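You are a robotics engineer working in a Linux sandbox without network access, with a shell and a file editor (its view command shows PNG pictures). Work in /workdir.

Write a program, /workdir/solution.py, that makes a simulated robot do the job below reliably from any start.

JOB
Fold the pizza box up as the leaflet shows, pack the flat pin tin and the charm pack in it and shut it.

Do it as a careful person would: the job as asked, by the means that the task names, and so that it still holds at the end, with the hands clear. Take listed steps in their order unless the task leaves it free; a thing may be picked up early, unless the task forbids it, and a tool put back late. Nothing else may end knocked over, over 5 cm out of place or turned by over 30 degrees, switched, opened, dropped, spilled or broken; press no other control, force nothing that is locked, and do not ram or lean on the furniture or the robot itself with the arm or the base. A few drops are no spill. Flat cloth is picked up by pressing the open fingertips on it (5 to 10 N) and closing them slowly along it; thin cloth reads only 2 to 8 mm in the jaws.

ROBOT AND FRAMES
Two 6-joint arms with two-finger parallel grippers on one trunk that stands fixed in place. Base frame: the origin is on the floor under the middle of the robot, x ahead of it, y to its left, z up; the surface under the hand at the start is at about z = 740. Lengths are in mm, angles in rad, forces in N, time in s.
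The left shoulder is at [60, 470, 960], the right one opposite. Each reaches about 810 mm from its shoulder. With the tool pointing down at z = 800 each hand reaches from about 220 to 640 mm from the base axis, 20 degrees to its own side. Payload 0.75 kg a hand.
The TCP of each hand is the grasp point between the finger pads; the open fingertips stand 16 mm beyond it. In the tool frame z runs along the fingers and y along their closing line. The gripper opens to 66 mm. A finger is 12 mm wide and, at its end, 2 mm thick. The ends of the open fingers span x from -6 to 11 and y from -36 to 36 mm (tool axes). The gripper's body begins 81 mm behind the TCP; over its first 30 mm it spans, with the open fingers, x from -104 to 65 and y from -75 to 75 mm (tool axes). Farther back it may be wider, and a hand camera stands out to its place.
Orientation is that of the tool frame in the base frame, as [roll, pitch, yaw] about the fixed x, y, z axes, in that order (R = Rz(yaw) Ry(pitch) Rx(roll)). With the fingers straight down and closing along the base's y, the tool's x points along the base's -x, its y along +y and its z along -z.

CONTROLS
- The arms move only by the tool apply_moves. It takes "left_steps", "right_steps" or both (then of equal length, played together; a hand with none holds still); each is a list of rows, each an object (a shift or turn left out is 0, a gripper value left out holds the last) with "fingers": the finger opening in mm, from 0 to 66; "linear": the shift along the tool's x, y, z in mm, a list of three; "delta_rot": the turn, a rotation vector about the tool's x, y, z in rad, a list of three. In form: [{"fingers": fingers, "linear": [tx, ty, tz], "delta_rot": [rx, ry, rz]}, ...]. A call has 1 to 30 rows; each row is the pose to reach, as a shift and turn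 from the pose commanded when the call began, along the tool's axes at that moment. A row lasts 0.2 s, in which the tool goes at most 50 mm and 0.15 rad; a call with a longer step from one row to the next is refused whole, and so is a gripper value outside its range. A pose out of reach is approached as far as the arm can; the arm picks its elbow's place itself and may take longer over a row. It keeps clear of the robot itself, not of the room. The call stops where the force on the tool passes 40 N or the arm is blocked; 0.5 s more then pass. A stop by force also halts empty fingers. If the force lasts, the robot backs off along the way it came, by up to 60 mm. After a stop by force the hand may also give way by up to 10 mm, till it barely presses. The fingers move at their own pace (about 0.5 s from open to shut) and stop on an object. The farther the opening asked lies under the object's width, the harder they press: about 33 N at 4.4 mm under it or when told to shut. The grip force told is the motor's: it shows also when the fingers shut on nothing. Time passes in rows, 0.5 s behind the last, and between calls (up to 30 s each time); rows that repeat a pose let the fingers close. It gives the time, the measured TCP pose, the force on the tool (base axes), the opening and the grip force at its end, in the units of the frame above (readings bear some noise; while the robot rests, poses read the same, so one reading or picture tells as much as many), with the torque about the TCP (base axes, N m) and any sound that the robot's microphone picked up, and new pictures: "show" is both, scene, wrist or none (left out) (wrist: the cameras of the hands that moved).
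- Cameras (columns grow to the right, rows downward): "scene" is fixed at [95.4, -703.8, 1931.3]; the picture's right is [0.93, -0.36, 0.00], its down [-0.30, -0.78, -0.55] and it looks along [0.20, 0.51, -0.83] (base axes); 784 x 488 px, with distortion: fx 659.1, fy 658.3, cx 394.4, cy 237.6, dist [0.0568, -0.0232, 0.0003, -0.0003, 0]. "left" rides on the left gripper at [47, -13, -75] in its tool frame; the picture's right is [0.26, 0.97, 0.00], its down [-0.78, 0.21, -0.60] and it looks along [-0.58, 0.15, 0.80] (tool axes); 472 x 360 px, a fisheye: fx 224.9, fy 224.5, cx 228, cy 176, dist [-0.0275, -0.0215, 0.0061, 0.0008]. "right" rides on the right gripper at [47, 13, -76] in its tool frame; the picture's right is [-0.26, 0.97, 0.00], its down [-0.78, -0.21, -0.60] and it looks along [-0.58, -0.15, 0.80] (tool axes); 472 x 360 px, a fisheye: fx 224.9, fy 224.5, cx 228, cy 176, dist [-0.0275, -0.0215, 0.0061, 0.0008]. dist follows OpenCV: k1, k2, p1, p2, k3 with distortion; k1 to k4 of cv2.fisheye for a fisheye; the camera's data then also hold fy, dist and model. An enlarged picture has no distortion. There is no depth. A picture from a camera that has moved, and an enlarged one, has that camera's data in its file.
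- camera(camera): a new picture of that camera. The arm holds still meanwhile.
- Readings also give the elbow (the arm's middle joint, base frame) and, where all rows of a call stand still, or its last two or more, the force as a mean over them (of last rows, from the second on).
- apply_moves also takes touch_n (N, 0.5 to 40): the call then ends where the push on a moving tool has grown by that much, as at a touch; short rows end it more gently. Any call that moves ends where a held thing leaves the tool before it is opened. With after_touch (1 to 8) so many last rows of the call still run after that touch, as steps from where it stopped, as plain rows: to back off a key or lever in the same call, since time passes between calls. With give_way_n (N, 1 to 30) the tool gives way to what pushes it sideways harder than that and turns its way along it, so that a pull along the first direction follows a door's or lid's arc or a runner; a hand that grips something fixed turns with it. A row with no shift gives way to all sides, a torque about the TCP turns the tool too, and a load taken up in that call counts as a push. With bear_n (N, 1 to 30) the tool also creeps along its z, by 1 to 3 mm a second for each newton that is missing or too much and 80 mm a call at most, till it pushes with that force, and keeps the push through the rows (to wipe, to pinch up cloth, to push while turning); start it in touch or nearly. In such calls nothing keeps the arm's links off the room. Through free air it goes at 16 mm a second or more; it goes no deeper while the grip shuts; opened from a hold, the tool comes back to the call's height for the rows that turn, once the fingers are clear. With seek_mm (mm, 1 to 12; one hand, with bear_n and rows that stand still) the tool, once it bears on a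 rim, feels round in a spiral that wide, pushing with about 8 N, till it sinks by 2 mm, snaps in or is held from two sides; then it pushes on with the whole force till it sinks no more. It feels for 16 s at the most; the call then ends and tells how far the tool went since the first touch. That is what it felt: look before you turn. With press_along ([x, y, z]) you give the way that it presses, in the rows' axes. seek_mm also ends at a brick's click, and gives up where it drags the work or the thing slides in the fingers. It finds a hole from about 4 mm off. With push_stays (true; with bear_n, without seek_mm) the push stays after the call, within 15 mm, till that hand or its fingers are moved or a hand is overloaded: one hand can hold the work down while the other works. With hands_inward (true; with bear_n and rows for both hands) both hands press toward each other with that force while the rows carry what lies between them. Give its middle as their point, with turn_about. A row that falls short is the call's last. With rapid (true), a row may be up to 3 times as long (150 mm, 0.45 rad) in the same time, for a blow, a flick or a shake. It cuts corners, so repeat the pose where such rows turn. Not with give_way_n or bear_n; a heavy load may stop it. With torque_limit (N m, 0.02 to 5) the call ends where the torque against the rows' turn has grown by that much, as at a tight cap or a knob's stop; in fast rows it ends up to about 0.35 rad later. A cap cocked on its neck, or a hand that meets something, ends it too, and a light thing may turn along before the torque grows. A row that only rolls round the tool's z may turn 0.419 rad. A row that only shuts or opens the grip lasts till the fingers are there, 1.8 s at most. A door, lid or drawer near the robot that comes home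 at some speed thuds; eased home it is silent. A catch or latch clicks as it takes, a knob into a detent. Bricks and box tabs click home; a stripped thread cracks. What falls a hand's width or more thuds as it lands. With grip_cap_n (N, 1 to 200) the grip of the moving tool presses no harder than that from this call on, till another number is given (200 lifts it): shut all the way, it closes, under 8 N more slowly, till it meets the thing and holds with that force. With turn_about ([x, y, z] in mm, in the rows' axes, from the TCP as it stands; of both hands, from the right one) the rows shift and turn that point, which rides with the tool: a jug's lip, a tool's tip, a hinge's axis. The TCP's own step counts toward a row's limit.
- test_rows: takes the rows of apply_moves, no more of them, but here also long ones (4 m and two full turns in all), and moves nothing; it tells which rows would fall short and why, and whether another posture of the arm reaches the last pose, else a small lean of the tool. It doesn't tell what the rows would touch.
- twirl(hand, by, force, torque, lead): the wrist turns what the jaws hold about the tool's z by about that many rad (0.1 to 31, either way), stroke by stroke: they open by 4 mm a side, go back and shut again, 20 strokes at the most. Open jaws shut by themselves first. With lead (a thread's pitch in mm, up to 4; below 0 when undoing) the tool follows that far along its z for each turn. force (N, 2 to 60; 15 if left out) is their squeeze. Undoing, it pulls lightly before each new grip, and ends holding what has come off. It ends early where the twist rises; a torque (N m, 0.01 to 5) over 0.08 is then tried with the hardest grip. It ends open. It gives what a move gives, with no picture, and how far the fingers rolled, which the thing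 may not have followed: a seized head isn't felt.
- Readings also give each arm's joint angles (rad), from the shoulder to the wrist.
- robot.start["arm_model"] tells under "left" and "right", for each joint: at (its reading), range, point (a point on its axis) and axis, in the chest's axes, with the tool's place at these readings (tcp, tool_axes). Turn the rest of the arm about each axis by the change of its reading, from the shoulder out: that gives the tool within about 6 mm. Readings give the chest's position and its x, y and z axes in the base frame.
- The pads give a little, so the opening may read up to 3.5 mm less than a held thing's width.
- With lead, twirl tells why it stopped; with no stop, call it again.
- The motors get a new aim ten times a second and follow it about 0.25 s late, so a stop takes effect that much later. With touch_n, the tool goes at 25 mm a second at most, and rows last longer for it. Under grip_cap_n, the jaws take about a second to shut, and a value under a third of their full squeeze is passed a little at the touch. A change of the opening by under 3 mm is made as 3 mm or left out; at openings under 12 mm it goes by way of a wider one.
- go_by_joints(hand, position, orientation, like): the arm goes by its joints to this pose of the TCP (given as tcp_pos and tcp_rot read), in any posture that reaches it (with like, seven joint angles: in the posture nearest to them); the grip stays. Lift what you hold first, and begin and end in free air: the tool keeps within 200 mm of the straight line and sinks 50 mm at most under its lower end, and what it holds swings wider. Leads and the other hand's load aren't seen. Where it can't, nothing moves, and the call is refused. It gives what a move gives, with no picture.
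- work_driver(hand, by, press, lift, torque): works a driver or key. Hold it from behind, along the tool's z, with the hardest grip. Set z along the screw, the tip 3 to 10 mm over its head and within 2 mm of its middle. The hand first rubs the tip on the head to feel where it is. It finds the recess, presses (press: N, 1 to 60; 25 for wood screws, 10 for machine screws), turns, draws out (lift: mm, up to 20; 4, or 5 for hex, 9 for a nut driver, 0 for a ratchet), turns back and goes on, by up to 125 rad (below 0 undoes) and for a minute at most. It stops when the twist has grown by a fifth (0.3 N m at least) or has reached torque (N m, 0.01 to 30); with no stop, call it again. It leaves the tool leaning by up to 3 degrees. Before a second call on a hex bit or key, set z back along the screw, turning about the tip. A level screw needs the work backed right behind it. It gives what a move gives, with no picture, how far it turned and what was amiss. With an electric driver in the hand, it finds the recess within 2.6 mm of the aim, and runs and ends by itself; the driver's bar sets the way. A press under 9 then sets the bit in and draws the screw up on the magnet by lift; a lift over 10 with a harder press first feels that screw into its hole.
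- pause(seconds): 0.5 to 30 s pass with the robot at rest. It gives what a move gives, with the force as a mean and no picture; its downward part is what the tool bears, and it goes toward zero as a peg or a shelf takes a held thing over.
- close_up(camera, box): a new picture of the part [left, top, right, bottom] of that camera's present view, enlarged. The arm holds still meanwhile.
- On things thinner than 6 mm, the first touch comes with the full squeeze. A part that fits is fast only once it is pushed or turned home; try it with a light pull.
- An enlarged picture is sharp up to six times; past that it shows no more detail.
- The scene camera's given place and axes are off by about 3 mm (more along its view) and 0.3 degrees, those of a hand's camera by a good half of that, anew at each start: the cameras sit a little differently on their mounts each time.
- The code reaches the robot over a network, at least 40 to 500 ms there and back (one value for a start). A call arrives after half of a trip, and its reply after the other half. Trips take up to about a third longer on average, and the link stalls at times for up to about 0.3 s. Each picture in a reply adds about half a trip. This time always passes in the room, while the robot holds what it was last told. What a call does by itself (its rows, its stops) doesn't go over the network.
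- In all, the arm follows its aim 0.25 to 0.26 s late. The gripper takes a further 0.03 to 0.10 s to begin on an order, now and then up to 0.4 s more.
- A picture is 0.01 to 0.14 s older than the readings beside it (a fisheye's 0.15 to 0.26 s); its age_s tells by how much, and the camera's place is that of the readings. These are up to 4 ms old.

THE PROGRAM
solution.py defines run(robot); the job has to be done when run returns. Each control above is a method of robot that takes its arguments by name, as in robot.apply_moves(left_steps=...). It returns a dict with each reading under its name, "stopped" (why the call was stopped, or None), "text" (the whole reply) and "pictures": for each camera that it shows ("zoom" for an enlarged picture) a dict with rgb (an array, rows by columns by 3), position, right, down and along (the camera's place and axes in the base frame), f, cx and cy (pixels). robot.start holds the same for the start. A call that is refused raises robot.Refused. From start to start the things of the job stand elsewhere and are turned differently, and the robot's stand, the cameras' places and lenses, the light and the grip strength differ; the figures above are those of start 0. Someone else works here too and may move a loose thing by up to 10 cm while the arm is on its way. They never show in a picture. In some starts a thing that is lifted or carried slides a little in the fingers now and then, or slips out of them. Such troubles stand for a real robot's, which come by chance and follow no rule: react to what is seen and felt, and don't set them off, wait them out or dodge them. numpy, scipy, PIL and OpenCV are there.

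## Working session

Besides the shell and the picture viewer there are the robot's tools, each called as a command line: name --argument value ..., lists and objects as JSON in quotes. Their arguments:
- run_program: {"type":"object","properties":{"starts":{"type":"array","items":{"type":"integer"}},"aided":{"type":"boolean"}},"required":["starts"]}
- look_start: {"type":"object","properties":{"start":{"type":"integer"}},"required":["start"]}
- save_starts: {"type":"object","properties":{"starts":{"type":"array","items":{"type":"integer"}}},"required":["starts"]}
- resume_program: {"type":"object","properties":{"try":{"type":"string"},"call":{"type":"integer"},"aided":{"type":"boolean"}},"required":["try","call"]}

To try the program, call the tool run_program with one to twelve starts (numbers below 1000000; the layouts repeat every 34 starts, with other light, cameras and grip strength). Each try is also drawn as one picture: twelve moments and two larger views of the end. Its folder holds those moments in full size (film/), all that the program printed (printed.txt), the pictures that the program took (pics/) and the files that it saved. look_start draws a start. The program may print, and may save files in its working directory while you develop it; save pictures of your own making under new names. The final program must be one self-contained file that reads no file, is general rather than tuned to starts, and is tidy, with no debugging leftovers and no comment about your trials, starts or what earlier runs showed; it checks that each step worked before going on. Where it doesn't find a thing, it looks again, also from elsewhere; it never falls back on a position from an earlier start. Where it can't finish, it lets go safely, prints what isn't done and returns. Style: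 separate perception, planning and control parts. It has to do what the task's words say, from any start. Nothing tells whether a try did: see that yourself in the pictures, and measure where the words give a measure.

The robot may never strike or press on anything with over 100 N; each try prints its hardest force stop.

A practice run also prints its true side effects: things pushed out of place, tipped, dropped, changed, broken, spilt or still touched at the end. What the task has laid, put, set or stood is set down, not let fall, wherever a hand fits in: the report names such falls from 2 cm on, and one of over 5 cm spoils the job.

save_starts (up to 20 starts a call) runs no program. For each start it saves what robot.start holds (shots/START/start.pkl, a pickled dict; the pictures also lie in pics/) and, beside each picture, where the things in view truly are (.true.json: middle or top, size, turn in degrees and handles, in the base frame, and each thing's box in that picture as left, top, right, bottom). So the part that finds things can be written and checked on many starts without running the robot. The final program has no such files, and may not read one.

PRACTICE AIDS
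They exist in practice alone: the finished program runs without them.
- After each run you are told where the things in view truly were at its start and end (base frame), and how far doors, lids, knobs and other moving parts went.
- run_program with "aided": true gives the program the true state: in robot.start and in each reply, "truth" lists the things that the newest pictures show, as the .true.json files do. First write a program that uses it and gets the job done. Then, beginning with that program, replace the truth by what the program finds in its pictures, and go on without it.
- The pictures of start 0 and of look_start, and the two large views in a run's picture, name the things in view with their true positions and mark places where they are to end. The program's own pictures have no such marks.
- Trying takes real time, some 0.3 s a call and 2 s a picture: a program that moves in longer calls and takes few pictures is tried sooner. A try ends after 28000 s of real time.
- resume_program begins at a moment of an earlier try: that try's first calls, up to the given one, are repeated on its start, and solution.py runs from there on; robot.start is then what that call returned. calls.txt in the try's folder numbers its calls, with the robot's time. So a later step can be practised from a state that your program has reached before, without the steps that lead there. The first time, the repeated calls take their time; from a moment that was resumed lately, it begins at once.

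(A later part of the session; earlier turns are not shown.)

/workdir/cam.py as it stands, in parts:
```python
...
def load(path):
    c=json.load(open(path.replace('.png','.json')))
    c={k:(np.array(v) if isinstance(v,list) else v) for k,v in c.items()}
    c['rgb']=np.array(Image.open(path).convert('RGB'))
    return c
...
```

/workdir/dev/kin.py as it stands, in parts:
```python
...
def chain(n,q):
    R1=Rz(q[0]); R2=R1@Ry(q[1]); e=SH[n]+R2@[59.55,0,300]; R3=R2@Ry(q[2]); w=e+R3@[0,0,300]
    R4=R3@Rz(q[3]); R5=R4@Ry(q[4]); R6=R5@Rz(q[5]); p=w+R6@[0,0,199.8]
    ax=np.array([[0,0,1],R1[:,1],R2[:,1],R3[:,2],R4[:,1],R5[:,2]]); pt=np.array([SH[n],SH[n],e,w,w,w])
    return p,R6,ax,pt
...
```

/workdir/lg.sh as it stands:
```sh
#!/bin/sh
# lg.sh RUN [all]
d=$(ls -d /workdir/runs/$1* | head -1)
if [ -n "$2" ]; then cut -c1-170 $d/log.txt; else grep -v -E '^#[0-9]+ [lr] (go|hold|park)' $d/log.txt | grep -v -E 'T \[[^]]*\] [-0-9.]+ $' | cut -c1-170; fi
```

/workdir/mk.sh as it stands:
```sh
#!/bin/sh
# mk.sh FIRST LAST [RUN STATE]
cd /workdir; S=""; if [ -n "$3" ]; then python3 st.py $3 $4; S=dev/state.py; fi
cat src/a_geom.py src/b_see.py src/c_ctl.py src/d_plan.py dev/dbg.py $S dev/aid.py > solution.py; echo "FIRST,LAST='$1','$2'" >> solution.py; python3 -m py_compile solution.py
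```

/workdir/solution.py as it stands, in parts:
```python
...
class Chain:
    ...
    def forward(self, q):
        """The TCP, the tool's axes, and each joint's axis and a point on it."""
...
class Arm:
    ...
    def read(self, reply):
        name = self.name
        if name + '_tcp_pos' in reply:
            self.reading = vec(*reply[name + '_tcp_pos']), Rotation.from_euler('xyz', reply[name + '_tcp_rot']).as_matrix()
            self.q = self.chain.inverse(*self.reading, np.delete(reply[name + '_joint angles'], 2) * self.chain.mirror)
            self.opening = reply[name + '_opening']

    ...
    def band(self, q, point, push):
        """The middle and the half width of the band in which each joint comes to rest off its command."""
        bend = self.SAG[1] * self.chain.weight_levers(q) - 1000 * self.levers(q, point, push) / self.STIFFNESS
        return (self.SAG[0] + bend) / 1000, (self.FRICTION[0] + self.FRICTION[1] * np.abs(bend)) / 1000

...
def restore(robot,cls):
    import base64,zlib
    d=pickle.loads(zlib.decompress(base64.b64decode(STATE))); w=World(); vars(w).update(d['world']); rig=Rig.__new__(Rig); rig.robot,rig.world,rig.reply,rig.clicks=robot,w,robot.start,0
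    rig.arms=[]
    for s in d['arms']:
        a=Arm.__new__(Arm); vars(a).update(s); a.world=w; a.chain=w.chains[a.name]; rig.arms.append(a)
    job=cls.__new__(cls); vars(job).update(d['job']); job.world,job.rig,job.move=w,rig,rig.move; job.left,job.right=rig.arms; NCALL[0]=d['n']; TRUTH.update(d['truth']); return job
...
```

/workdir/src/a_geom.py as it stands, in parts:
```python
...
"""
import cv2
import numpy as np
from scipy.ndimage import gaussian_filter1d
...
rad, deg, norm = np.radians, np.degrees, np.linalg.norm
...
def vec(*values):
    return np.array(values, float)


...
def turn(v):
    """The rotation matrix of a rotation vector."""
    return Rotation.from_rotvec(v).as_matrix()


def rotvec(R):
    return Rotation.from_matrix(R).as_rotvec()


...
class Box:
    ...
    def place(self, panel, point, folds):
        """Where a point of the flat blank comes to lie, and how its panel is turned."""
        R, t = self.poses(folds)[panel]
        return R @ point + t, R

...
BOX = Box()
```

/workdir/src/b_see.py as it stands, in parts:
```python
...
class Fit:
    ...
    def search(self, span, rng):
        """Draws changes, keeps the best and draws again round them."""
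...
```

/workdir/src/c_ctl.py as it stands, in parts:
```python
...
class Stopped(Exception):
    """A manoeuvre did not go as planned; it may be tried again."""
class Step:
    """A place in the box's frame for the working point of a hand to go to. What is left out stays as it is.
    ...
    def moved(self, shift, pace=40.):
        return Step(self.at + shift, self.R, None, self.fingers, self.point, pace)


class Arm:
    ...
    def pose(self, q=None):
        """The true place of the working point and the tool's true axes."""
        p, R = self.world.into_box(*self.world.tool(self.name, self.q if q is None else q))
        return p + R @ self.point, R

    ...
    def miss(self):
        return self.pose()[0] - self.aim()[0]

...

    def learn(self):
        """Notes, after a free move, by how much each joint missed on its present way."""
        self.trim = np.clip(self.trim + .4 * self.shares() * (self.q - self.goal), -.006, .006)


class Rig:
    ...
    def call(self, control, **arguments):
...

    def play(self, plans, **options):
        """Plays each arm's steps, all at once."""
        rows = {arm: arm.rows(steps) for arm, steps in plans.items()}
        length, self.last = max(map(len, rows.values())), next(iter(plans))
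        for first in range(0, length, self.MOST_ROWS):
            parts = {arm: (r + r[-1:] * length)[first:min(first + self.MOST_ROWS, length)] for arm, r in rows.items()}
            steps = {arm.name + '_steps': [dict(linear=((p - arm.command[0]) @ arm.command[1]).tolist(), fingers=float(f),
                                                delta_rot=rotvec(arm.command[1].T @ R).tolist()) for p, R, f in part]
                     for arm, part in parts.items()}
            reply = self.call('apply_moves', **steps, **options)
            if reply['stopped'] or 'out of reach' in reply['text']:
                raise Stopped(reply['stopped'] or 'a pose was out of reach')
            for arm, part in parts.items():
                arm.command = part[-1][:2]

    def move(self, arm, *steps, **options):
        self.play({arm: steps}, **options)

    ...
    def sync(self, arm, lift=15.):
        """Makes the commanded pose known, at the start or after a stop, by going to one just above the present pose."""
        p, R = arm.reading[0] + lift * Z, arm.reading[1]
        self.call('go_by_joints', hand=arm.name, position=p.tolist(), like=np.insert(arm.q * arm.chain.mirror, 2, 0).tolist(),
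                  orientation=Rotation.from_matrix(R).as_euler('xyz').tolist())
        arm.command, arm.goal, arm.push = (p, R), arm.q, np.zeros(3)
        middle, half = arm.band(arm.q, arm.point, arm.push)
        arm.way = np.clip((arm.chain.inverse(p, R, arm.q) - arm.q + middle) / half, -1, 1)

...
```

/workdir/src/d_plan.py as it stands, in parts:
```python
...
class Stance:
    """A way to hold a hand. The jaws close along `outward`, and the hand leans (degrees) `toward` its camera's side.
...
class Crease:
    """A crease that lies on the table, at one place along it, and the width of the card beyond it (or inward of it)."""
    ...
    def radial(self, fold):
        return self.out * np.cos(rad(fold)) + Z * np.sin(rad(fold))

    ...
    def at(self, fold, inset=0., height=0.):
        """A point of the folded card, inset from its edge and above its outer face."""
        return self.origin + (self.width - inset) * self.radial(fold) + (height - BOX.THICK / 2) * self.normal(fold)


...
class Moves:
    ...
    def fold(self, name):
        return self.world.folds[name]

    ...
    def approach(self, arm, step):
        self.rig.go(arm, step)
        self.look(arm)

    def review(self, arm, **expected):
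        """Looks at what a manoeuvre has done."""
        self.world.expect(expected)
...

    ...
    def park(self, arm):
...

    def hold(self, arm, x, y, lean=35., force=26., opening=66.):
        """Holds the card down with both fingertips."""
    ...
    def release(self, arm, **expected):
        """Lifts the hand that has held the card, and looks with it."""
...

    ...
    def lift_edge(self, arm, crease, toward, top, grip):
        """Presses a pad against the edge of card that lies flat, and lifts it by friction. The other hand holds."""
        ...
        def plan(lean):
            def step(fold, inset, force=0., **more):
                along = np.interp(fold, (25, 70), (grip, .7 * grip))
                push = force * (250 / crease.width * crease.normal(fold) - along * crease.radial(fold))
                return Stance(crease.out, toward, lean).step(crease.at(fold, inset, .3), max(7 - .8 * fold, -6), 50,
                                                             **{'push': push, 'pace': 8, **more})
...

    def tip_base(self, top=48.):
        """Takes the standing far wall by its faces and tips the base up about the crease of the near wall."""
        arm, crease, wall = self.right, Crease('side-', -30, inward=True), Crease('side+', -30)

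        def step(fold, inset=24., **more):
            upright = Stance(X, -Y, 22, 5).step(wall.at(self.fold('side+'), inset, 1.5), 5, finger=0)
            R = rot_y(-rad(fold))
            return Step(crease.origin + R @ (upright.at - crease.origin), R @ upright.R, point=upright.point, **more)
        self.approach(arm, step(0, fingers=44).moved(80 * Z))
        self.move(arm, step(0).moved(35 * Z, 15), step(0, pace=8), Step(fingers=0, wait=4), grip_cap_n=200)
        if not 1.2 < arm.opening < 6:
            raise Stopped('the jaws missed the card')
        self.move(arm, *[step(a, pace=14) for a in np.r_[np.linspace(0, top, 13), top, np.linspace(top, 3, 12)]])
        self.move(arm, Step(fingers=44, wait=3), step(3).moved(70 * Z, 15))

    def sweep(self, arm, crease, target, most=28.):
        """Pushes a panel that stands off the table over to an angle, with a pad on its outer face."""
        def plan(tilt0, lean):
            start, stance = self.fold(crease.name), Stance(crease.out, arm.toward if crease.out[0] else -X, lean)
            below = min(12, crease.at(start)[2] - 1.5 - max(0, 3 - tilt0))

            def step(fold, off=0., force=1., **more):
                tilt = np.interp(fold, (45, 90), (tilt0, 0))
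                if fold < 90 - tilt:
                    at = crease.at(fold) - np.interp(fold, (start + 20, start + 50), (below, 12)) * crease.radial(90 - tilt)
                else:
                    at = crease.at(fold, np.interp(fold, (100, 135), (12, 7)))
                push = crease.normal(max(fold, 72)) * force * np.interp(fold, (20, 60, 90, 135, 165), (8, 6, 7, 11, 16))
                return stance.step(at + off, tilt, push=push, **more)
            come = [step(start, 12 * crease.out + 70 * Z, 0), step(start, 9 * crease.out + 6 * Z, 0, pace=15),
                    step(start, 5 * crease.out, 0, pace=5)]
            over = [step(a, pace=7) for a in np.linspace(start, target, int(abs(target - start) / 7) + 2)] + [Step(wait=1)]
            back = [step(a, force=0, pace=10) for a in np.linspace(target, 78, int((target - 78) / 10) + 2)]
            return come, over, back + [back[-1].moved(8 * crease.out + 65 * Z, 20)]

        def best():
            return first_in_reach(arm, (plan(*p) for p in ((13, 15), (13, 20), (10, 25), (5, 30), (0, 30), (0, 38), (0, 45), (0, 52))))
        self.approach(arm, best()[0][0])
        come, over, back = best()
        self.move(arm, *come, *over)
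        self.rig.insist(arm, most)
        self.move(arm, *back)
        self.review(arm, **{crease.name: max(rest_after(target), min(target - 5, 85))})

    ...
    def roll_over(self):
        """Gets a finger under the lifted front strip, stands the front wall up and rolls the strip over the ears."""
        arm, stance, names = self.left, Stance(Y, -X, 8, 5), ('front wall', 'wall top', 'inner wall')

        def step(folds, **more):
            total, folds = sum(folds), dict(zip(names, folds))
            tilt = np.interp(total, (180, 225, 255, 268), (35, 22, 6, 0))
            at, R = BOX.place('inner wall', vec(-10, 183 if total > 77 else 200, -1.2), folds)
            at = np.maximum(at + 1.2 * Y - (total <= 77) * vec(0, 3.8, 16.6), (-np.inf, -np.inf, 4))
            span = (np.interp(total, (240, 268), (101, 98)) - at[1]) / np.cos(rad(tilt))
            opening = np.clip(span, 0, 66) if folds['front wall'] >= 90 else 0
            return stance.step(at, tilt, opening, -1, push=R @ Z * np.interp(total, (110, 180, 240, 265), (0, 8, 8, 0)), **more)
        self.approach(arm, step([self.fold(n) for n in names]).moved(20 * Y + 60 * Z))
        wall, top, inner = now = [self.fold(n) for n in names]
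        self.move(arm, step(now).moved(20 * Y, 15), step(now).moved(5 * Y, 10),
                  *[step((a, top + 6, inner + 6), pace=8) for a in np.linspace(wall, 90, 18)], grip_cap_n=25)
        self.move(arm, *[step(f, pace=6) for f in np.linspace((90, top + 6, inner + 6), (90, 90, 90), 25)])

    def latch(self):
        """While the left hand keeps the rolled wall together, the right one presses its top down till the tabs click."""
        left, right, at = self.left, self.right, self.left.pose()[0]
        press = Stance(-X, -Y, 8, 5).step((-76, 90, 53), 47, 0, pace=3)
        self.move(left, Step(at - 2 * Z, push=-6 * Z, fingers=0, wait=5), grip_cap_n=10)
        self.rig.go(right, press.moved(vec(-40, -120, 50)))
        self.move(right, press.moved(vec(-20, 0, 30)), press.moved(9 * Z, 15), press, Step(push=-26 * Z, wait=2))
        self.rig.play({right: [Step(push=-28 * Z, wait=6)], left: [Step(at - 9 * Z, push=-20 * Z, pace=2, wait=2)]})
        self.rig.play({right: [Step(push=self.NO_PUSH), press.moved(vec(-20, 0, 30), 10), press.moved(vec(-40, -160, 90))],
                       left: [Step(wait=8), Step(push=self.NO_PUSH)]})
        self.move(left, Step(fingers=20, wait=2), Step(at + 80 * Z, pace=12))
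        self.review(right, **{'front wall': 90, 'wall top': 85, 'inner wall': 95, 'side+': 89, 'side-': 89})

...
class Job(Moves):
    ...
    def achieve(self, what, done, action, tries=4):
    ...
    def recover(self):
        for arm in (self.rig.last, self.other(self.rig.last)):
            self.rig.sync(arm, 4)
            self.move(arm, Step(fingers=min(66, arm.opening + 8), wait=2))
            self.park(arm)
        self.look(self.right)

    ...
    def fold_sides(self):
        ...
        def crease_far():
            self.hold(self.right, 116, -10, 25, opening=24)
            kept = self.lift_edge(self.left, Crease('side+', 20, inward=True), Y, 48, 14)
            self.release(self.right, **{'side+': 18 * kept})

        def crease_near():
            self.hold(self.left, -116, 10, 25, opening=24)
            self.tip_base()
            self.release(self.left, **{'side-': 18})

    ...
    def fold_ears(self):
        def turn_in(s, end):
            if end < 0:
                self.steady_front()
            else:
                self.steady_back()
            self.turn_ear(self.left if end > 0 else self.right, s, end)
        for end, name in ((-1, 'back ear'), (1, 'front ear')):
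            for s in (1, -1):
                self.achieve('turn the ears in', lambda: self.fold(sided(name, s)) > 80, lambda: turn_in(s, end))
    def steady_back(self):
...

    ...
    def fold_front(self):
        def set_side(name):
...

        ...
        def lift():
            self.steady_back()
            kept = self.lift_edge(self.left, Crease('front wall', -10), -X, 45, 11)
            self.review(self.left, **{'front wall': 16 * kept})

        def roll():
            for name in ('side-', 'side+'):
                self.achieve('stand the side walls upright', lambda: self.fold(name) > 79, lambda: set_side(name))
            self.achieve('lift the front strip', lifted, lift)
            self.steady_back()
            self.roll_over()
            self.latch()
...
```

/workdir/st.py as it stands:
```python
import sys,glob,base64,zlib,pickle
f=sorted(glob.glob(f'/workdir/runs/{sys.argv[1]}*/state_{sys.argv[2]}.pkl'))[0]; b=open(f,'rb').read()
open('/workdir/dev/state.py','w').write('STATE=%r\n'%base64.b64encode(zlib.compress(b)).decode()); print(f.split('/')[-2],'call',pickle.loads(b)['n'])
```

```bash
cd /tmp && python3 - <<'EOF'
import pickle
exec(open('/workdir/solution.py').read())
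M=pickle.load(open('/workdir/runs/073_start22/moves.pkl','rb'))
class F: start=pickle.load(open('/workdir/shots/22/start.pkl','rb')); Refused=KeyError
job=restore(F,Aided)
for a,n in ((job.left,163),(job.right,155)):
    m=[m for m in M if m['n']==n and m['hand']==a.name][0]; q=m['q']; mid,half=a.band(q,a.point,np.zeros(3))
    f=lambda q:(lambda p,R:p+R@a.point)(*a.chain.forward(q)[:2])
    print(a.name,f(q-mid)-f(q), mid*1000)
EOF
```

```text
left [ 4.4 -6.1 20.8] [ 0.  29.4  6.1  1.2  1.6 -0.4]
right [ 5.6  3.4 11.1] [ 0.  22.   4.3 -2.1 -0.3  0.1]
```

```bash
cd /workdir && python3 - <<'EOF'
s=open('src/c_ctl.py').read()
i=s.index("    def play(self"); j=s.index("    def move(self")
s=s[:i]+'''    def play(self, plans, carrying=False, **options):
        """Plays each arm's steps, all at once. Card that slides out from between the jaws is no reason to stop."""
        rows, self.last = {arm: arm.rows(steps) for arm, steps in plans.items()}, next(iter(plans))
        while any(rows.values()):
            length = max(map(len, rows.values()))
            rows = {arm: r + r[-1:] * (length - len(r)) for arm, r in rows.items()}
            done = min(length, self.MOST_ROWS)
            reply = self.call('apply_moves', **{arm.name + '_steps': arm.relative(r[:done]) for arm, r in rows.items()}, **options)
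            trouble = reply['stopped'] or ('out of reach' in reply['text'] and 'a pose was out of reach')
            if trouble:
                rows = {arm: rows.get(arm, [(*arm.command, arm.fingers)] * length) for arm in self.arms}
                slid = re.search(r'row (\\d+).*held thing left', trouble)
                for arm in self.arms:
                    arm.halted(for_good=carrying or not slid)
                if carrying or not slid:
                    raise Stopped(trouble)
                done = min(int(slid[1]), done) - 1
            else:
                for arm, r in rows.items():
                    arm.command = r[done - 1][:2]
            rows = {arm: r[done:] for arm, r in rows.items()}

'''+s[j:]
s=s.replace('''    def learn(self):''','''    def relative(self, rows):
        p0, R0 = self.command
        return [dict(linear=((p - p0) @ R0).tolist(), delta_rot=rotvec(R0.T @ R).tolist(), fingers=float(f)) for p, R, f in rows]

    def halted(self, for_good):
        """After a stop the robot commands the pose that it has, with an allowance for sag."""
        self.command = self.chain.forward(self.q - .73 * self.band(self.q, self.point, np.zeros(3))[0])[:2]
        if for_good:
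            self.goal, self.push = self.q, np.zeros(3)

    def learn(self):''')
s=s.replace('''"""Makes the commanded pose known, at the start or after a stop, by going to one just above the present pose."""''','''"""Makes the commanded pose known exactly, by going to one in the free air just above the present pose."""''')
open('src/c_ctl.py','w').write(s)
s=open('src/a_geom.py').read()
s=s.replace("import cv2\n","import re\n\nimport cv2\n")
open('src/a_geom.py','w').write(s)
s=open('src/d_plan.py').read()
s=s.replace("""            self.rig.sync(arm, 4)
            self.move(arm, Step(fingers=min(66, arm.opening + 8), wait=2))
            self.park(arm)
""","""            self.move(arm, Step(push=self.NO_PUSH, fingers=min(66, arm.opening + 8), wait=2))
            self.park(arm)
        for arm in self.rig.arms:
            self.rig.sync(arm)
""")
s=s.replace("""            span = (np.interp(total, (240, 268), (101, 98)) - at[1]) / np.cos(rad(tilt))
            opening = np.clip(span, 0, 66) if folds['front wall'] >= 90 else 0
""","""            outside = BOX.place('front wall', vec(0, 149, 0), folds)[0][1] + np.interp(total, (240, 268), (4, 0))
            opening = np.clip((outside - at[1]) / np.cos(rad(tilt)), 0, 66)
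""")
s=s.replace("""(90, 90, 90), 25)])
""","""(90, 90, 90), 25)])
        if norm(arm.miss()) > 8:
            raise Stopped('the strip did not roll over')
""")
s=s.replace("""                along = np.interp(fold, (25, 70), (grip, .7 * grip))
""","").replace("- along * crease.radial(fold))\n                return Stance","- grip * crease.radial(fold))\n                return Stance")
s=s.replace("Crease('front wall', -10), -X, 45, 11)","Crease('front wall', -10), -X, 45, 15)")
open('src/d_plan.py','w').write(s)
EOF
./mk.sh fold_front finish 073 fold_ears
```

```text
073_start22 call 125
```

resume_program --try "073_start22" --call 125 --aided true

```text
start 22: the program ran to its end; ended at 725 s after 193 calls; force stops 0; side effects: none; picture: runs/075_start22/film.png
truly, at the start (base frame, mm): pizza box middle [440.0, -40.0, 741.0], turned -180.0 degrees; flat pin tin middle [493.0, 300.0, 756.0], turned -125.0 degrees; pizza box inside top [440.0, -42.0, 743.0], turned -180.0 degrees; charm pack middle [574.0, 252.0, 756.0], turned -116.0 degrees; pizza box inner wall middle [440.0, 136.0, 741.0], turned to 0.0 degrees (shut 90.0, open 0.0); notions board middle [533.0, 276.0, 744.0], turned -121.0 degrees; pizza box wall top middle [440.0, 109.0, 741.0], turned to -0.0 degrees (shut 90.0, open 0.0); pizza box right side middle [324.0, -40.0, 741.0], turned to 0.0 degrees (shut 90.0, open 0.0); pizza box right back ear middle [324.0, -161.0, 741.0], turned to 0.0 degrees (shut 90.0, open 0.0); pizza box front wall middle [440.0, 81.0, 741.0], turned to -0.0 degrees (shut 90.0, open 0.0); pizza box back wall middle [440.0, -162.0, 741.0], turned to -0.0 degrees (shut 90.0, open 0.0); pizza box right front ear middle [324.0, 82.0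, 741.0], turned to -0.0 degrees (shut 90.0, open 0.0); pizza box left front ear middle [556.0, 82.0, 741.0], turned to -0.0 degrees (shut 90.0, open 0.0); pizza box right lid wing middle [334.0, -281.0, 741.0], turned to 0.0 degrees (shut 90.0, open 0.0); pizza box lid middle [440.0, -278.0, 741.0], turned to 0.0 degrees (shut 90.0, open 0.0); pizza box left side middle [556.0, -40.0, 741.0], turned to 0.0 degrees (shut 90.0, open 0.0)
truly, at the end (base frame, mm): pizza box inner wall middle [405.0, 22.0, 787.0], turned to 43.1 degrees (shut 90.0, open 0.0); pizza box wall top middle [405.0, 31.0, 762.0], turned to 50.1 degrees (shut 90.0, open 0.0); pizza box back wall middle [395.0, -210.0, 766.0], turned to 88.0 degrees (shut 90.0, open 0.0); pizza box right front ear middle [341.0, -13.0, 766.0], turned to 82.0 degrees (shut 90.0, open 0.0); pizza box lid flap middle [403.0, -24.0, 764.0], turned to 75.1 degrees (shut 90.0, open 0.0); pizza box left front ear middle [466.0, -18.0, 766.0], turned to 82.0 degrees (shut 90.0, open 0.0); notions board middle [533.0, 276.0, 744.0], turned -121.0 degrees; pizza box lid middle [399.0, -120.0, 787.0], turned to 94.3 degrees (shut 90.0, open 0.0); pizza box right side middle [307.0, -109.0, 766.0], turned to 89.5 degrees (shut 90.0, open 0.0); pizza box left side middle [491.0, -117.0, 766.0], turned to 89.5 degrees (shut 90.0, open 0.0)
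truly, parts that move: pizza box inner wall turns from 90 (shut) to 0 (open) degrees: 0 at the start, -1.5 to 74.9 on the way, 43.1 at the end; pizza box wall top turns from 90 (shut) to 0 (open) degrees: -0 at the start, -0 to 89 on the way, 50.1 at the end; pizza box right side turns from 90 (shut) to 0 (open) degrees: 0 at the start, -0.1 to 147.7 on the way, 89.5 at the end; pizza box right back ear turns from 90 (shut) to 0 (open) degrees: 0 at the start, -25.7 to 160.7 on the way, 90.6 at the end; pizza box front wall turns from 90 (shut) to 0 (open) degrees: -0 at the start, -0 to 89.3 on the way, 20.9 at the end; pizza box back wall turns from 90 (shut) to 0 (open) degrees: -0 at the start, -0 to 90.6 on the way, 88 at the end; pizza box right front ear turns from 90 (shut) to 0 (open) degrees: -0 at the start, -25.4 to 163.1 on the way, 82 at the end; pizza box left front ear turns from 90 (shut) to 0 (open) degrees: -0 at the start, -24.8 to 163.4 on the way, 82 at the end
```

```bash
cd /workdir && ./lg.sh 075 | head -170; cat runs/075*/printed.txt | head -5
```

```text
===== fold_front
  #128 T [ 410.8 -104.1] -2.5 side-=76.5 side+=78.9 front ear-=86.6 front ear+=89.3 back ear-=85.5 back ear+=87.1
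#129 l sweep [-92.  60.  39.] err [1.6 1.5 0.1] F [-17.  20.   5.] o 66.0
#130 l sweep [-111.   60.  103.] err [ 0.9 -0.3  3. ] F [ 1. -1. -6.] o 66.0
  #132 T [ 410.9 -104.3] -2.5 side-=85.6
#136 l sweep [92. 60. 39.] err [-3.1 -3.7  1.4] F [ 22. -15.  -8.] o 66.0
#137 l sweep [111.  60. 103.] err [ 0.4 -1.2  2.8] F [-2.  0. -6.] o 66.0
  #139 T [ 409.3 -102.9] -1.7 side+=86.3
#143 l lift_edge [-10. 204.   0.] err [-0.7  0.2  0.4] F [-1. -1. 11.] o 50.5
#144 l lift_edge [-10. 199.   0.] err [ 0.  -2.2  0.3] F [-6. 20. 11.] o 53.5
#144 r lift_edge [  0. -68.   3.] err [ 1.4  1.9 -0.4] F [-8. -9. 24.] o 19.6
#145 l lift_edge [-10. 170.  73.] err [-13.4 -15.8  -5.6] F [-11.  18.   2.] o 50.1
#146 l lift_edge [-10. 221.  93.] err [-0.6  0.4  0.1] F [ 11. -14.  -3.] o 50.1
#146 r lift_edge [ -0. -68.   3.] err [ 1.6  1.9 -0.3] F [-5. -3. 24.] o 19.6
  #148 T [ 409.8 -103.3] -1.8 wall top=2.1
#152 l lift_edge [-10. 204.   0.] err [ 0.6 -0.   0.4] F [-4.  4.  8.] o 50.2
#153 l lift_edge [-10. 199.   0.] err [ 0.2 -2.   0.3] F [-5. 17.  8.] o 53.4
#153 r lift_edge [ -0. -68.   3.] err [ 1.8  1.7 -0.5] F [-4. -8. 24.] o 19.6
#154 l lift_edge [-10. 170.  73.] err [-13.7 -15.6  -4.6] F [-10.  19.   1.] o 50.2
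#155 l lift_edge [-10. 221.  93.] err [-1.1  1.4  0.2] F [ 5. -8. -5.] o 50.2
#155 r lift_edge [ -0. -68.   3.] err [ 2.   1.7 -0.4] F [-4. -3. 26.] o 19.6
#161 l lift_edge [-10. 204.   0.] err [ 0.6  0.7 -0. ] F [ 3. -5.  8.] o 50.2
#162 l lift_edge [-10. 199.   0.] err [-0.4 -1.6  0.2] F [-10.  24.   6.] o 52.9
#162 r lift_edge [ -1. -68.   3.] err [ 2.1  1.6 -0.5] F [-4. -9. 24.] o 19.6
#163 l lift_edge [-10. 170.  73.] err [-4.2 -8.  -1.5] F [-7. 21.  3.] o 51.3
#164 l lift_edge [-10. 221.  93.] err [-0.6  0.5 -0.3] F [ 10. -14.  -3.] o 50.2
#164 r lift_edge [ -1. -68.   3.] err [ 2.5  1.5 -0.5] F [-3. -4. 26.] o 19.6
  #166 T [ 411.1 -103.9] -2.0 front wall=10.9 wall top=9.1
#171 l roll_over [-10.  87.  86.] err [1.2 0.5 2.4] F [-9. 13.  2.] o 18.1
#173 l roll_over [-10.  88.  20.] err [ 1.4 -2.7  6.3] F [-11.  19.   6.] o 16.8
#174 l latch [-9. 85. 24.] err [-0.1  0.1  2. ] F [-9. 17.  7.] o 17.1
#176 r latch [-76.  90.  53.] err [1.1 4.1 0.3] F [ -2. -14.  25.] o 0.0
#177 r latch [-76.  90.  53.] err [1.3 4.2 0.2] F [-2. -4. 28.] o 0.0
#177 l latch [-9. 85. 17.] err [ 0.7 -0.4  6.1] F [-1.  4. 24.] o 18.0
#178 r latch [-116.  -70.  143.] err [0.9 5.1 3. ] F [ 3. 11. -4.] o 0.0
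#178 l latch [-9. 85. 17.] err [ 1.7 -2.4  5.6] F [  8. -12.  12.] o 18.1
#179 l latch [ -9.  85. 106.] err [-1.9 -0.7  2. ] F [ 0.  1. -8.] o 20.8
  #181 T [ 410.3 -100.1] -2.3 side-=89.0 side+=89.0 front ear-=89.5 front wall=88.4 wall top=86.2 inner wall=73.5 back wall=3.0
== state fold_front at call 181 clock 377.5
===== place2
  #185 T [409.9 -94.3] -2.1 side-=85.7 front ear-=86.6 front wall=50.3 wall top=50.3 inner wall=43.1 back wall=0.7
#186 r drag [  -0. -200.    3.] err [ 0.7  2.  -0.1] F [ 6.  1. 16.] o 65.5
#187 r drag [   1. -151.  113.] err [-0.6  2.6  1.3] F [-2. -1. -7.] o 65.5
  #189 T [407.1 -47.5] -1.2 side+=86.3
== state place2 at call 189 clock 393.6
===== fold_lid_rim
  #196 T [407.3 -47.7] -1.2 front wall=45.7 wall top=54.2 inner wall=45.4
#197 r lift_edge [  -0. -373.    0.] err [ 0.4 -0.4 -0.6] F [3. 0. 7.] o 49.6
#198 r lift_edge [  -0. -368.    0.] err [ 1.4 -3.9  0.1] F [ -7. -17.  13.] o 52.9
#198 l lift_edge [-0. 16.  3.] err [0.6 0.  0.7] F [-11.  17.  26.] o 49.6
#200 r lift_edge [  -0. -223.  210.] err [-0.1  1.9  2.2] F [ -6. -11.   3.] o 50.7
#201 r lift_edge [  -0. -374.  160.] err [0.4 0.3 0.6] F [-1.  1. -9.] o 49.8
#201 l lift_edge [-0. 16.  3.] err [ 0.4 -0.   0.7] F [  8. -10.  28.] o 49.6
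  #203 T [407.3 -47.6] -1.3 lid=24.2
#207 r twist [-112. -272.   59.] err [-0.7  1.  -1.1] F [-2. -1.  2.] o 1.9
#209 r twist [ -76. -263.   78.] err [-1.4 -0.1 -0. ] F [-8.  2.  4.] o 2.2
#210 r twist [-108. -338.  126.] err [-2.9  1.6 -0.4] F [-2.  1. -8.] o 24.1
  #212 T [407.5 -48. ] -1.3 lid=19.7 wing-=59.7
#216 r twist [ 112. -276.   49.] err [ 2.6 -2.   2.4] F [ 7. -6.  2.] o 1.9
#218 r twist [  76. -269.   69.] err [ 1.3 -1.9  1.4] F [ 6. -3. -6.] o 2.2
#219 r twist [ 108. -348.  111.] err [-1.3 -0.5  0.3] F [-2.  2. -6.] o 24.0
  #221 T [407.6 -48.1] -1.4 wing+=59.5
#225 r twist [  -0. -332.   63.] err [ 1.5  0.1 -0.3] F [ 2. -2.  3.] o 1.9
#226 r twist [  -0. -322.   13.] err [ 0.9 -0.   1.2] F [-8. -6.  4.] o 2.1
#227 r twist [ -12. -381.   90.] err [-2.3  1.2 -0.3] F [-2.  1. -9.] o 24.1
  #229 T [407.5 -47.9] -1.4 lid=4.2 flap=59.8
#233 r sweep [  54. -250.    8.] err [-2.5 -0.8 -1.9] F [ 4. -2. 15.] o 65.1
#234 r sweep [ 104. -250.   94.] err [-0.4 -0.9  0.1] F [-3.  1. -8.] o 65.7
  #236 T [403.8 -48.2] -4.1 wall top=50.3 inner wall=43.2 wing+=94.8
#240 r sweep [ -54. -250.    8.] err [ 5.8 -2.8  0.9] F [-5. -5. 11.] o 65.1
#241 r sweep [-105. -250.   94.] err [-0.5  0.3  0.1] F [-1. -1. -8.] o 65.7
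  #243 T [407.7 -48.1] -0.6 front wall=43.8 wing-=90.0
== state fold_lid_rim at call 243 clock 534.9
===== fold_back
  #250 T [407.6 -48. ] -0.7 front wall=41.3
#251 r raise_lid [  -0. -322.    3.] err [ 1.3 -0.4  0.2] F [ 9. -8. -9.] o 0.0
#253 r raise_lid [  -0. -211.  127.] err [1.3 0.2 0.3] F [ 9. -2. -8.] o 0.0
#255 r raise_lid [  -0. -104.   79.] err [ 0.5  0.3 -0.1] F [-4. -5. -6.] o 0.0
#256 r raise_lid [  -0. -319.   81.] err [-2.7  0.6 -1.4] F [-4.  2. -7.] o 0.0
  #258 T [407.2 -78.8] -0.7 back wall=65.9 lid=14.6
== state fold_back at call 258 clock 578.1
===== pack_things
  find [574.0, 252.0, 756.0] -116.0 0
  find [574.0, 252.0, 756.0] -116.0 0
  #266 T [407.6 -48.2] -0.7 back wall=21.7
  find [574.0, 252.0, 756.0] -116.0 0
#267 l pack [163. 302.  13.] err [-0.1  1.6 -2.7] F [13. -9.  7.] o 55.4
#269 l pack [-44.   0.   7.] err [-1.8 -0.7 -0.2] F [ 2. -2.  4.] o 55.4
#270 l pack [-44.   0. 107.] err [-0.6 -1.3  3.5] F [-1.  1. -6.] o 66.0
  #272 T [399.1 -68.5] -1.6 side-=82.1 front wall=50.0
  find [361.0, -49.0, 751.0] 90.0 0
  find [493.0, 300.0, 756.0] -125.0 0
  find [493.0, 300.0, 756.0] -125.0 0
  find [493.0, 300.0, 756.0] -125.0 0
#280 l pack [ 83. 371.  13.] err [-0.5  1.6 -2.5] F [-2. -0.  4.] o 47.4
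#282 l pack [36.  0.  7.] err [-0.6 -1.5  0.2] F [-6.  8.  4.] o 47.4
#283 l pack [ 36.   0. 107.] err [-1.3 -2.3  3.4] F [-2.  1. -7.] o 60.4
  find [435.0, -72.0, 751.0] 89.0 0
== state pack_things at call 285 clock 632.6
===== shut
#289 l lower_lid [ -0. 100.  38.] err [ 3.  -0.2  2.6] F [-7. 10.  8.] o 0.0
  #292 T [ 393.6 -118.1] -4.1 front ear-=78.0 front wall=27.2 wall top=66.3 inner wall=49.6
#293 r lower_lid [  -0. -170.   37.] err [1.2 1.2 0.6] F [-2. -1.  5.] o 0.0
#294 r lower_lid [  -0. -100.   42.] err [0.6 3.8 3.2] F [-9. -6.  8.] o 42.1
#294 l lower_lid [ -2. 133.  38.] err [ 4.5 -3.3  5. ] F [-5.  8.  7.] o 0.0
#295 r lower_lid [ -0. -98.  42.] err [-1.3  3.8  1.1] F [-2. -4. -6.] o 65.7
#296 l lower_lid [ -0. 160. 163.] err [ 1.6 -1.4  3.9] F [ 1. -1. -7.] o 0.0
#296 r lower_lid [ -0. -98.  42.] err [-0.   1.3  0.8] F [-5. -3. -0.] o 66.0
  #298 T [ 397.6 -112.4] -3.2 side-=88.0 front ear-=90.6 front ear+=91.4 back ear-=90.1 back ear+=91.6 front wall=39.2 wall top=50.2 inner wall=43.2 back wall=90.5 lid=66
#299 l tuck_flap [ -0.  95. 107.] err [ 0.4 -0.8  0.3] F [-10.  13.   2.] o 49.8
#300 l tuck_flap [ -0.  93. 104.] err [-0.4  0.1 -1.8] F [ 14. -14.  -4.] o 49.8
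#300 r tuck_flap [ -0. -98.  42.] err [-1.7  0.9  0. ] F [-11.  -8.   4.] o 65.8
#301 l tuck_flap [ -0.  90. 101.] err [-0.4  0.7 -0.5] F [ 11. -11.  -3.] o 50.1
#301 r tuck_flap [ -0. -98.  42.] err [-1.5  1.2  0.3] F [-9. -7.  3.] o 65.8
#302 l tuck_flap [-0. 86. 98.] err [-0.   0.4  0.5] F [ 6. -4.  0.] o 50.2
#302 r tuck_flap [ -0. -98.  42.] err [-1.6  1.4  0.3] F [-9. -7.  4.] o 65.7
#303 l tuck_flap [-0. 82. 96.] err [ 0.5  0.2 -1.3] F [ 2. -0.  5.] o 49.9
#303 r tuck_flap [ -0. -98.  42.] err [-2.   2.1  0.4] F [-11.  -8.   4.] o 66.0
#304 l tuck_flap [-0. 78. 95.] err [ 0.5  0.  -1.4] F [3. 1. 5.] o 50.1
#304 r tuck_flap [ -0. -98.  42.] err [-2.   1.6  0.3] F [-12. -10.   4.] o 66.0
#305 l tuck_flap [-0. 83. 66.] err [ 0.3 -1.3 -0. ] F [-0.  3.  7.] o 49.9
#306 l tuck_flap [-0. 84. 60.] err [ 0.6 -3.1  1.3] F [-9. 15.  4.] o 49.9
#306 r tuck_flap [ -0. -98.  42.] err [-1.8  0.7  0.3] F [-11. -10.   3.] o 66.0
#307 l tuck_flap [-0. 84. 52.] err [ 0.4 -3.6  2.7] F [3. 2. 6.] o 49.9
#307 r tuck_flap [ -0. -98.  42.] err [-1.2  0.1 -0.1] F [-10. -12.   4.] o 66.0
#308 l tuck_flap [-0. 99. 58.] err [ 0.7 -1.6  3.1] F [ 11. -12.  -6.] o 49.6
#308 r tuck_flap [ -0. -98.  42.] err [-1.3 -0.4 -0.5] F [-10.  -8.   2.] o 65.8
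#309 l tuck_flap [ 0. 70. 52.] err [-0.9  1.8 -3.8] F [ 3. -2.  6.] o 0.0
#310 r tuck_flap [  -0. -158.  162.] err [0.6 0.3 0.6] F [-1.  0. -8.] o 66.0
#311 l tuck_flap [  0. 130. 142.] err [ 0.7 -1.5  1.5] F [ 12. -18.  -2.] o 0.0
  #313 T [ 399.  -112.5] -2.6 side+=89.5 front ear-=82.0 front ear+=82.0 front wall=20.9 back wall=88.0 lid=94.3 flap=75.1
== state shut at call 313 clock 695.1
===== finish
{'side-': 89.5, 'side+': 89.5, 'front ear-': 82.0, 'front ear+': 82.0, 'back ear-': 90.6, 'back ear+': 91.6, 'front wall': 20.9, 'wall top': 50.1, 'inner wall': 43.1, 'ba
== state finish at call 318 clock 724.1
```

```bash
cd /workdir && cat dev/e18.py dev/e19.py dev/e20.py dev/e21.py | cut -c1-240; grep -l "click" runs/*/log.txt runs/*/printed.txt 2>/dev/null; for r in 035 036 037 038 039 040 041 042; do echo == $r; grep -h -E "over|squeeze|down[0-9]|inner wall|click" runs/$r*/log.txt runs/$r*/printed.txt 2>/dev/null| tail -14 | cut -c1-150; done
```

```text
def run(robot):
    rig=restore(robot); L,R=rig.arms; w=rig.world; o,B=w.box()
    rig.sync(L); hold(rig,L,(0,120),N=22)
    name='side-'; A,flip=fingers_frame(B,-Y,20,12,-X)
    def step(a,F=0,up=0,z=0,r=42,**k):
        P,t=BOX.poses({name:rad(a)})[name]
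        return Step(o+B@(P@vec(-91.5-r,-40,z)+t)+up*Z,A,point=vec(0 if z==0 else 10,0,15.6),fingers=0,push=B@P@Z*F,**k)
    def see(tag): rig.call('camera',camera='right'); log('   ',tag,TRUTH['right side']['now'],TRUTH['right back ear']['now'],TRUTH['right front ear']['now'])
    rig.move(R,step(60,up=60),step(60,pace=15))
    rig.move(R,*[step(a,F=(a-80)/8,pace=8) for a in range(80,141,10)],tag='140'); see('140')
    for F in (14,20,26):
        rig.move(R,step(144,F=F,wait=2),tag=f'F{F}'); see(F)
    rig.move(R,*[step(a,F=max(0,a-90)/8,pace=8) for a in range(140,55,-10)]); see('released')
    rig.move(R,*[step(a,F=(a-80)/8,pace=8) for a in range(80,141,10)],step(144,F=26,wait=2),tag='again'); see('again')
    rig.call('pause',seconds=20); see('dwelt')
    rig.move(R,*[step(a,F=max(0,a-90)/8,pace=8) for a in range(140,55,-10)]); see('released')
    rig.call('pause',seconds=20); see('later')
    a0=TRUTH['right side']['now']
    rig.move(R,step(60,up=50),step(115,z=3,up=50),step(115,z=3,pace=15))
    for d in (4,9,15):
        rig.move(R,step(a0+5,z=3,pace=8),step(a0-d,z=3,pace=4)); see(f'out {d}'); rig.move(R,step(115,z=3,pace=8)); see('released')
    rig.move(R,step(115,z=3,up=50),step(50,up=50),step(50,pace=15),step(70,pace=8),step(92,pace=4)); see('in'); rig.move(R,step(60,pace=6)); see('released')
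def run(robot):
    rig=restore(robot); L,R=rig.arms; w=rig.world; o,B=w.box()
    roll_over(rig,L); sense(rig,L,R)
    keep(rig,'rolled')
    press_top(rig,L); sense(rig,L,R)
    keep(rig,'front')
def run(robot):
    rig=restore(robot); L,R=rig.arms; w=rig.world; o,B=w.box()
    roll_over(rig,L); latch(rig,L); sense(rig,L,R)
    keep(rig,'front')
def probe(rig,arm,steps):
    keepv={k:v for k,v in vars(arm).items()}; rows=arm.rows(steps); vars(arm).update(keepv)
    rows=rows[-1:] if len(rows)>30 else rows
    r=rig.robot.test_rows(**{arm.name+'_steps':[dict(linear=((p-arm.command[0])@arm.command[1]).tolist(),fingers=float(f),delta_rot=rotvec(arm.command[1].T@R).tolist()) for p,R,f in rows]}); NCALL[0]+=1
    return r['text']
def run(robot):
    rig=restore(robot); L,R=rig.arms; w=rig.world; o,B=w.box(); arm=L
    p=arm.pose()[0]
    rig.move(arm,Step(p-2*Z,fingers=0,wait=5,push=-6*Z),tag='squeeze',grip_cap_n=10); log(rig.reply['left_grasp_force'])
    q=R.aim()[0]; rig.move(R,Step(push=0*Z),Step(q+15*Z,pace=8),Step(q+100*Z,pace=25),tag='rel')
    for t in (35,45,55,62):
        A,flip=fingers_frame(B,-X,t,8,-Y); at=o+B@vec(-76,90,54); pt=tip(0,0,5)
        come=[Step(at+B@vec(-40,-120,50),A,point=pt,fingers=0),Step(at+B@vec(-20,0,30)),Step(at+8*Z,pace=15)]
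        txt=probe(rig,R,come+[Step(at-5*Z)]); log(t,R.reaches(come),txt[:300])
        if 'other arm' not in txt and R.reaches(come): break
    assert rig.move(R,*come,tag='come'); rig.call('camera',camera='right'); keep(rig,'come')
    rig.move(R,Step(at,pace=3),tag='touch')
    for F in (10,17,24,30):
        ok=rig.move(R,Step(at-1*Z,push=-F*Z,wait=2),tag=f'F{F}'); log(rig.reply.get('sound')); rig.call('camera',camera='right')
        if not ok: break
    rig.move(R,Step(push=0*Z),Step(at+B@vec(-20,0,30),pace=10),Step(at+B@vec(-40,-120,50))); rig.call('camera',camera='right')
    assert rig.move(arm,Step(fingers=20,wait=2,push=0*Z)); rig.call('camera',camera=arm.name); assert rig.move(arm,Step(p+70*Z,pace=12))
    sense(rig,L,R)
    keep(rig,'front')
runs/047_start22/log.txt
== 035
  #148 T box=[429.0, -95.0, 741.0] 179.0 0 inner wall=4.4 wall top=5.0 -side=67.1 -back ear=88.7 front wall=6.3 -front ear=91.2 +front ear=93.9 +side=
  #150 T inner wall=9.6 wall top=10.4 front wall=8.7
  #152 T inner wall=14.8 wall top=37.9 front wall=2.5
  #154 T inner wall=-0.5 wall top=14.7 front wall=0.4
  #159 T inner wall=9.0 wall top=33.4 front wall=14.5
  #163 T inner wall=6.1 wall top=27.7 front wall=88.4 -front ear=95.5
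#164 l over aim [-10.   67.7  75.9] err [ 2.4 -2.3  6.1] rot [-0.7 -0.2  0.5] F [-7.7  9.3  7.1] o 40.5
#166 l over aim [-10.   59.5  59.3] err [ 2.4 -5.  12.7] rot [-1.2 -0.7  0.2] F [-7.3  8.2 10. ] o 50.5
  #167 T inner wall=12.2 wall top=41.4 front wall=99.5 -front ear=123.3 +front ear=123.3
#168 l over aim [-10.   61.2  41.4] err [ 2.7 -9.5 22.4] rot [-2.5 -1.   0.3] F [-10.3  10.3  13.4] o 46.4
  #169 T inner wall=14.6 wall top=50.0 -side=70.4 -front ear=133.9 +front ear=133.3 +side=71.1
    roll_over(rig,L); sense(rig,L,R)
  File "solution.py", line 824, in roll_over
    assert rig.move(arm,*over[i:i+5],tag='over'); rig.call('camera',camera=arm.name); assert norm(arm.pose()[0]-arm.aim()[0])<14
== 036
== 037
#147 l over aim [-10.   78.   82.3] err [-1.1 -2.1  0.4] rot [ 0.   0.1 -0. ] F [-8.7 10.1  3.7] o 28.2
#149 l over aim [-10.   64.8  66.7] err [-2.4 -0.  -3.4] rot [ 0.3  0.1 -0.2] F [-5.3  7.6  4. ] o 44.7
#151 l over aim [-10.   62.4  46.7] err [-2.4  6.5 -9.6] rot [ 1.5  0.7 -0.5] F [-9.1 12.2  3.6] o 44.7
#153 l over aim [-10.   71.3  29.2] err [ 0.8 10.1 -7.9] rot [1.8 0.6 0.1] F [-9.9 14.6  2.9] o 30.9
#155 l over aim [-10.  88.  20.] err [-0.3  1.  -0.1] rot [ 0.2 -0.1 -0.1] F [-12.   20.4   2.7] o 9.9
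== 038
== 039
  #163 T box=[420.0, -97.0, 741.0] 180.0 0 inner wall=2.4 -front ear=85.6
== 040
  #172 T inner wall=-0.4 wall top=17.9
  #177 T inner wall=6.7 wall top=33.6 front wall=82.9
#178 l over aim [-10.   70.4  76.1] err [ 1.4 -2.3  4.7] rot [-0.5 -0.4  0.1] F [-8.2 10.8  5.7] o 37.6
  #179 T inner wall=8.9 wall top=38.8 front wall=90.6 -front ear=92.1 +front ear=92.5
#180 l over aim [-10.   62.2  60. ] err [ 0.9 -2.1  6.1] rot [-0.7 -0.6 -0.2] F [-3.1  5.  10.8] o 46.2
  #181 T inner wall=12.0 wall top=60.1 -front ear=96.9 +front ear=96.2
#182 l over aim [-10.   63.2  42.1] err [1.2 1.9 2.4] rot [ 0.2 -0.3  0.1] F [-7.9  9.2  8.5] o 43.8
  #183 T inner wall=51.1 wall top=63.2 front wall=87.5 -front ear=91.4 +front ear=91.8
#184 l over aim [-10.   72.7  27.5] err [1.  1.4 4.2] rot [ 0.3 -0.2 -0.1] F [-8.7  8.3  7.2] o 30.8
  #185 T box=[418.0, -95.0, 741.0] 179.0 0 inner wall=84.3 wall top=60.3 -front ear=89.3 +front ear=89.3
#186 l over aim [-9.1 87.1 25.3] err [0. 0. 0.] rot [0. 0. 0.] F [  8.5 -14.6   1.8] o 14.1
    roll_over(rig,L); sense(rig,L,R)
  File "solution.py", line 848, in roll_over
    assert rig.move(arm,*over[i:i+5],tag='over'); rig.call('camera',camera=arm.name); assert norm(arm.pose()[0]-arm.aim()[0])<20
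== 041
  #177 T box=[418.0, -96.0, 741.0] 179.0 0 inner wall=6.6 wall top=33.6 -side=85.3 -back ear=88.5 front wall=82.9 -front ear=88.6 +front ear=88.5 +sid
#178 l over aim [-10.   68.   32.7] err [1.1 3.  2.5] rot [ 0.5 -0.1  0. ] F [-8.7 10.1  8.5] o 36.1
#179 l over aim [-10.  88.  20.] err [ 1.3 -0.5  5.7] rot [-0.1 -0.3  0.2] F [-7.9 11.8  6.6] o 11.5
  #180 T box=[418.0, -95.0, 741.0] 179.0 0 inner wall=110.0 wall top=64.2 -side=87.8 -back ear=90.6 front wall=89.7 +side=87.9 +back ear=97.9
  #182 T inner wall=93.5 wall top=56.2 front wall=87.5
  #184 T inner wall=57.8 wall top=33.9 -back ear=89.0 front wall=50.1 +side=86.3
  #189 T inner wall=79.1 wall top=43.2 front wall=41.6 -front ear=91.6 +front ear=91.8
  #197 T inner wall=57.7 wall top=33.9 front wall=44.2 -front ear=87.9
== 042
  #177 T box=[418.0, -96.0, 741.0] 179.0 0 inner wall=6.8 wall top=34.0 -side=85.3 -back ear=88.5 front wall=82.6 -front ear=88.6 +front ear=88.5 +sid
#178 l over aim [-10.   68.   32.7] err [0.9 3.2 2. ] rot [ 0.5 -0.4  0.1] F [-9.2 11.   9.1] o 36.3
#179 l over aim [-10.  88.  20.] err [ 1.1 -0.4  5.6] rot [-0.2 -0.1  0.3] F [-3.1  6.3  7.2] o 11.8
  #180 T box=[418.0, -95.0, 741.0] 179.0 0 inner wall=109.6 wall top=64.1 -side=87.8 -back ear=90.5 front wall=89.7 +side=87.8 +back ear=97.9
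== state over at call 180
#181 l squeeze aim [-10.  88.  20.] err [1.2 0.7 5.5] rot [ 0.2 -0.2  0.2] F [-14.5  22.7   6.7] o 8.4
  #182 T inner wall=115.3
#183 l down8 aim [-10.  88.  20.] err [1.2 0.7 5.5] rot [ 0.1 -0.2  0.2] F [  7.8 -10.4  14.5] o 8.4
#185 l down16 aim [-10.  88.  20.] err [1.3 0.6 5.5] rot [-0.  -0.3  0.2] F [-4.1  6.9 16.1] o 8.4
  #189 T inner wall=103.7 wall top=58.1
  #191 T inner wall=68.2 wall top=34.0 -back ear=88.9 front wall=52.0
```

```bash
cd /workdir && python3 - <<'EOF'
s=open('src/d_plan.py').read()
i=s.index("    def tip_base(self"); j=s.index("    def sweep(self")
s=s[:i]+'''    def tip_base(self, wall, lean, crease, top=48.):
        """Takes a standing wall by its faces and tips the base up about the crease of a panel that is held down."""
        arm = self.right

        def step(fold, **more):
            upright = Stance(wall.out, -Y, lean, 5).step(wall.at(self.fold(wall.name), 24, 1.5), 5, finger=0)
            R = turn(np.cross(Z, BOX.out[crease]) * rad(fold))
            return Step(BOX.pivot[crease] + R @ (upright.at - BOX.pivot[crease]), R @ upright.R, point=upright.point, **more)
        self.approach(arm, step(0, fingers=36).moved(80 * Z))
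        self.move(arm, step(0).moved(35 * Z, 15), step(0, pace=8), Step(fingers=0, wait=4), grip_cap_n=200)
        if not 1.2 < arm.opening < 6:
            raise Stopped('the jaws missed the card')
        self.move(arm, *[step(a, pace=14) for a in np.r_[np.linspace(0, top, 13), top, np.linspace(top, 3, 12)]])
        self.move(arm, Step(fingers=36, wait=3), step(3).moved(70 * Z, 15))

'''+s[j:]
s=s.replace("            self.tip_base()\n","            self.tip_base(Crease('side+', -30), 22, 'side-')\n")
i=s.index("        def step(folds, **more):"); j=s.index("    def latch(self")
s=s[:i]+'''        def step(folds, **more):
            total, folds = sum(folds), dict(zip(names, folds))
            tilt = np.interp(total, (180, 225, 255, 268), (35, 22, 6, 0))
            at, R = BOX.place('inner wall', vec(-10, np.interp(total, (190, 268), (189, 177)) if total > 77 else 200, -1.2), folds)
            at = np.maximum(at + 1.2 * Y - (total <= 77) * vec(0, 2.5, 11), (-np.inf, -np.inf, 4))
            outside = BOX.place('front wall', vec(0, 149, 0), folds)[0][1] + np.interp(total, (240, 268), (4, 0))
            opening = np.clip((outside - at[1]) / np.cos(rad(tilt)), 0, 66)
            push = R @ (Z - Y * np.interp(total, (170, 210), (0, .8))) * np.interp(total, (110, 180, 240, 265), (0, 8, 8, 0))
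            return stance.step(at, tilt, opening, -1, push=push, **more)
        self.approach(arm, step([self.fold(n) for n in names]).moved(20 * Y + 60 * Z))
        wall, top, inner = now = [self.fold(n) for n in names]
        self.move(arm, step(now).moved(20 * Y, 15), step(now).moved(5 * Y, 10),
                  *[step((a, top + 6, inner + 6), pace=8) for a in np.linspace(wall, 90, 18)], grip_cap_n=200)
        self.move(arm, *[step(f, pace=6) for f in np.linspace((90, top + 6, inner + 6), (90, 66, 114), 25)], Step(fingers=0, wait=4))
        if norm(arm.miss()) > 9 or arm.opening > 12:
            raise Stopped('the strip did not roll over')

'''+s[j:]
s=s.replace("""            self.steady_back()
            kept = self.lift_edge(self.left, Crease('front wall', -10), -X, 45, 15)
            self.review(self.left, **{'front wall': 16 * kept})
""","""            self.release(self.right)
            self.hold(self.left, 35, 134, 40, opening=40)
            self.tip_base(Crease('side-', -55), 32, 'front wall')
            self.release(self.left, **{'front wall': 11})
""")
s=s.replace("""            for name in ('side-', 'side+'):
                self.achieve('stand the side walls upright', lambda: self.fold(name) > 79, lambda: set_side(name))
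            self.achieve('lift the front strip', lifted, lift)
""","""            self.achieve('crease the front wall', lifted, lift)
            for name in ('side-', 'side+'):
                self.achieve('stand the side walls upright', lambda: self.fold(name) > 79, lambda: set_side(name))
""")
s=s.replace("{'side+': 18 * kept}","{'side+': 10}").replace("{'side-': 18}","{'side-': 11}").replace("kept = self.lift_edge(self.left","self.lift_edge(self.left")
open('src/d_plan.py','w').write(s)
EOF
./mk.sh fold_front fold_front 073 fold_ears;  python3 dev/dry.py 405,-105 405,-45 | tail -5 | cut -c1-300
```

```text
073_start22 call 125
{'rows': 2220.0, ('park', 'left'): 1.41, ('drag', 'right'): 1.63, ('hold', 'right'): 1.13, ('lift_edge', 'left'): 0.88, ('lift_edge', 'right'): 1.17, ('release', 'right'): 1.13, ('hold', 'left'): 0.96, ('sweep', 'right'): 0.73, ('tip_base', 'right'): 1.2, ('release', 'left'): 1.14, ('turn_ear', 'rig
```

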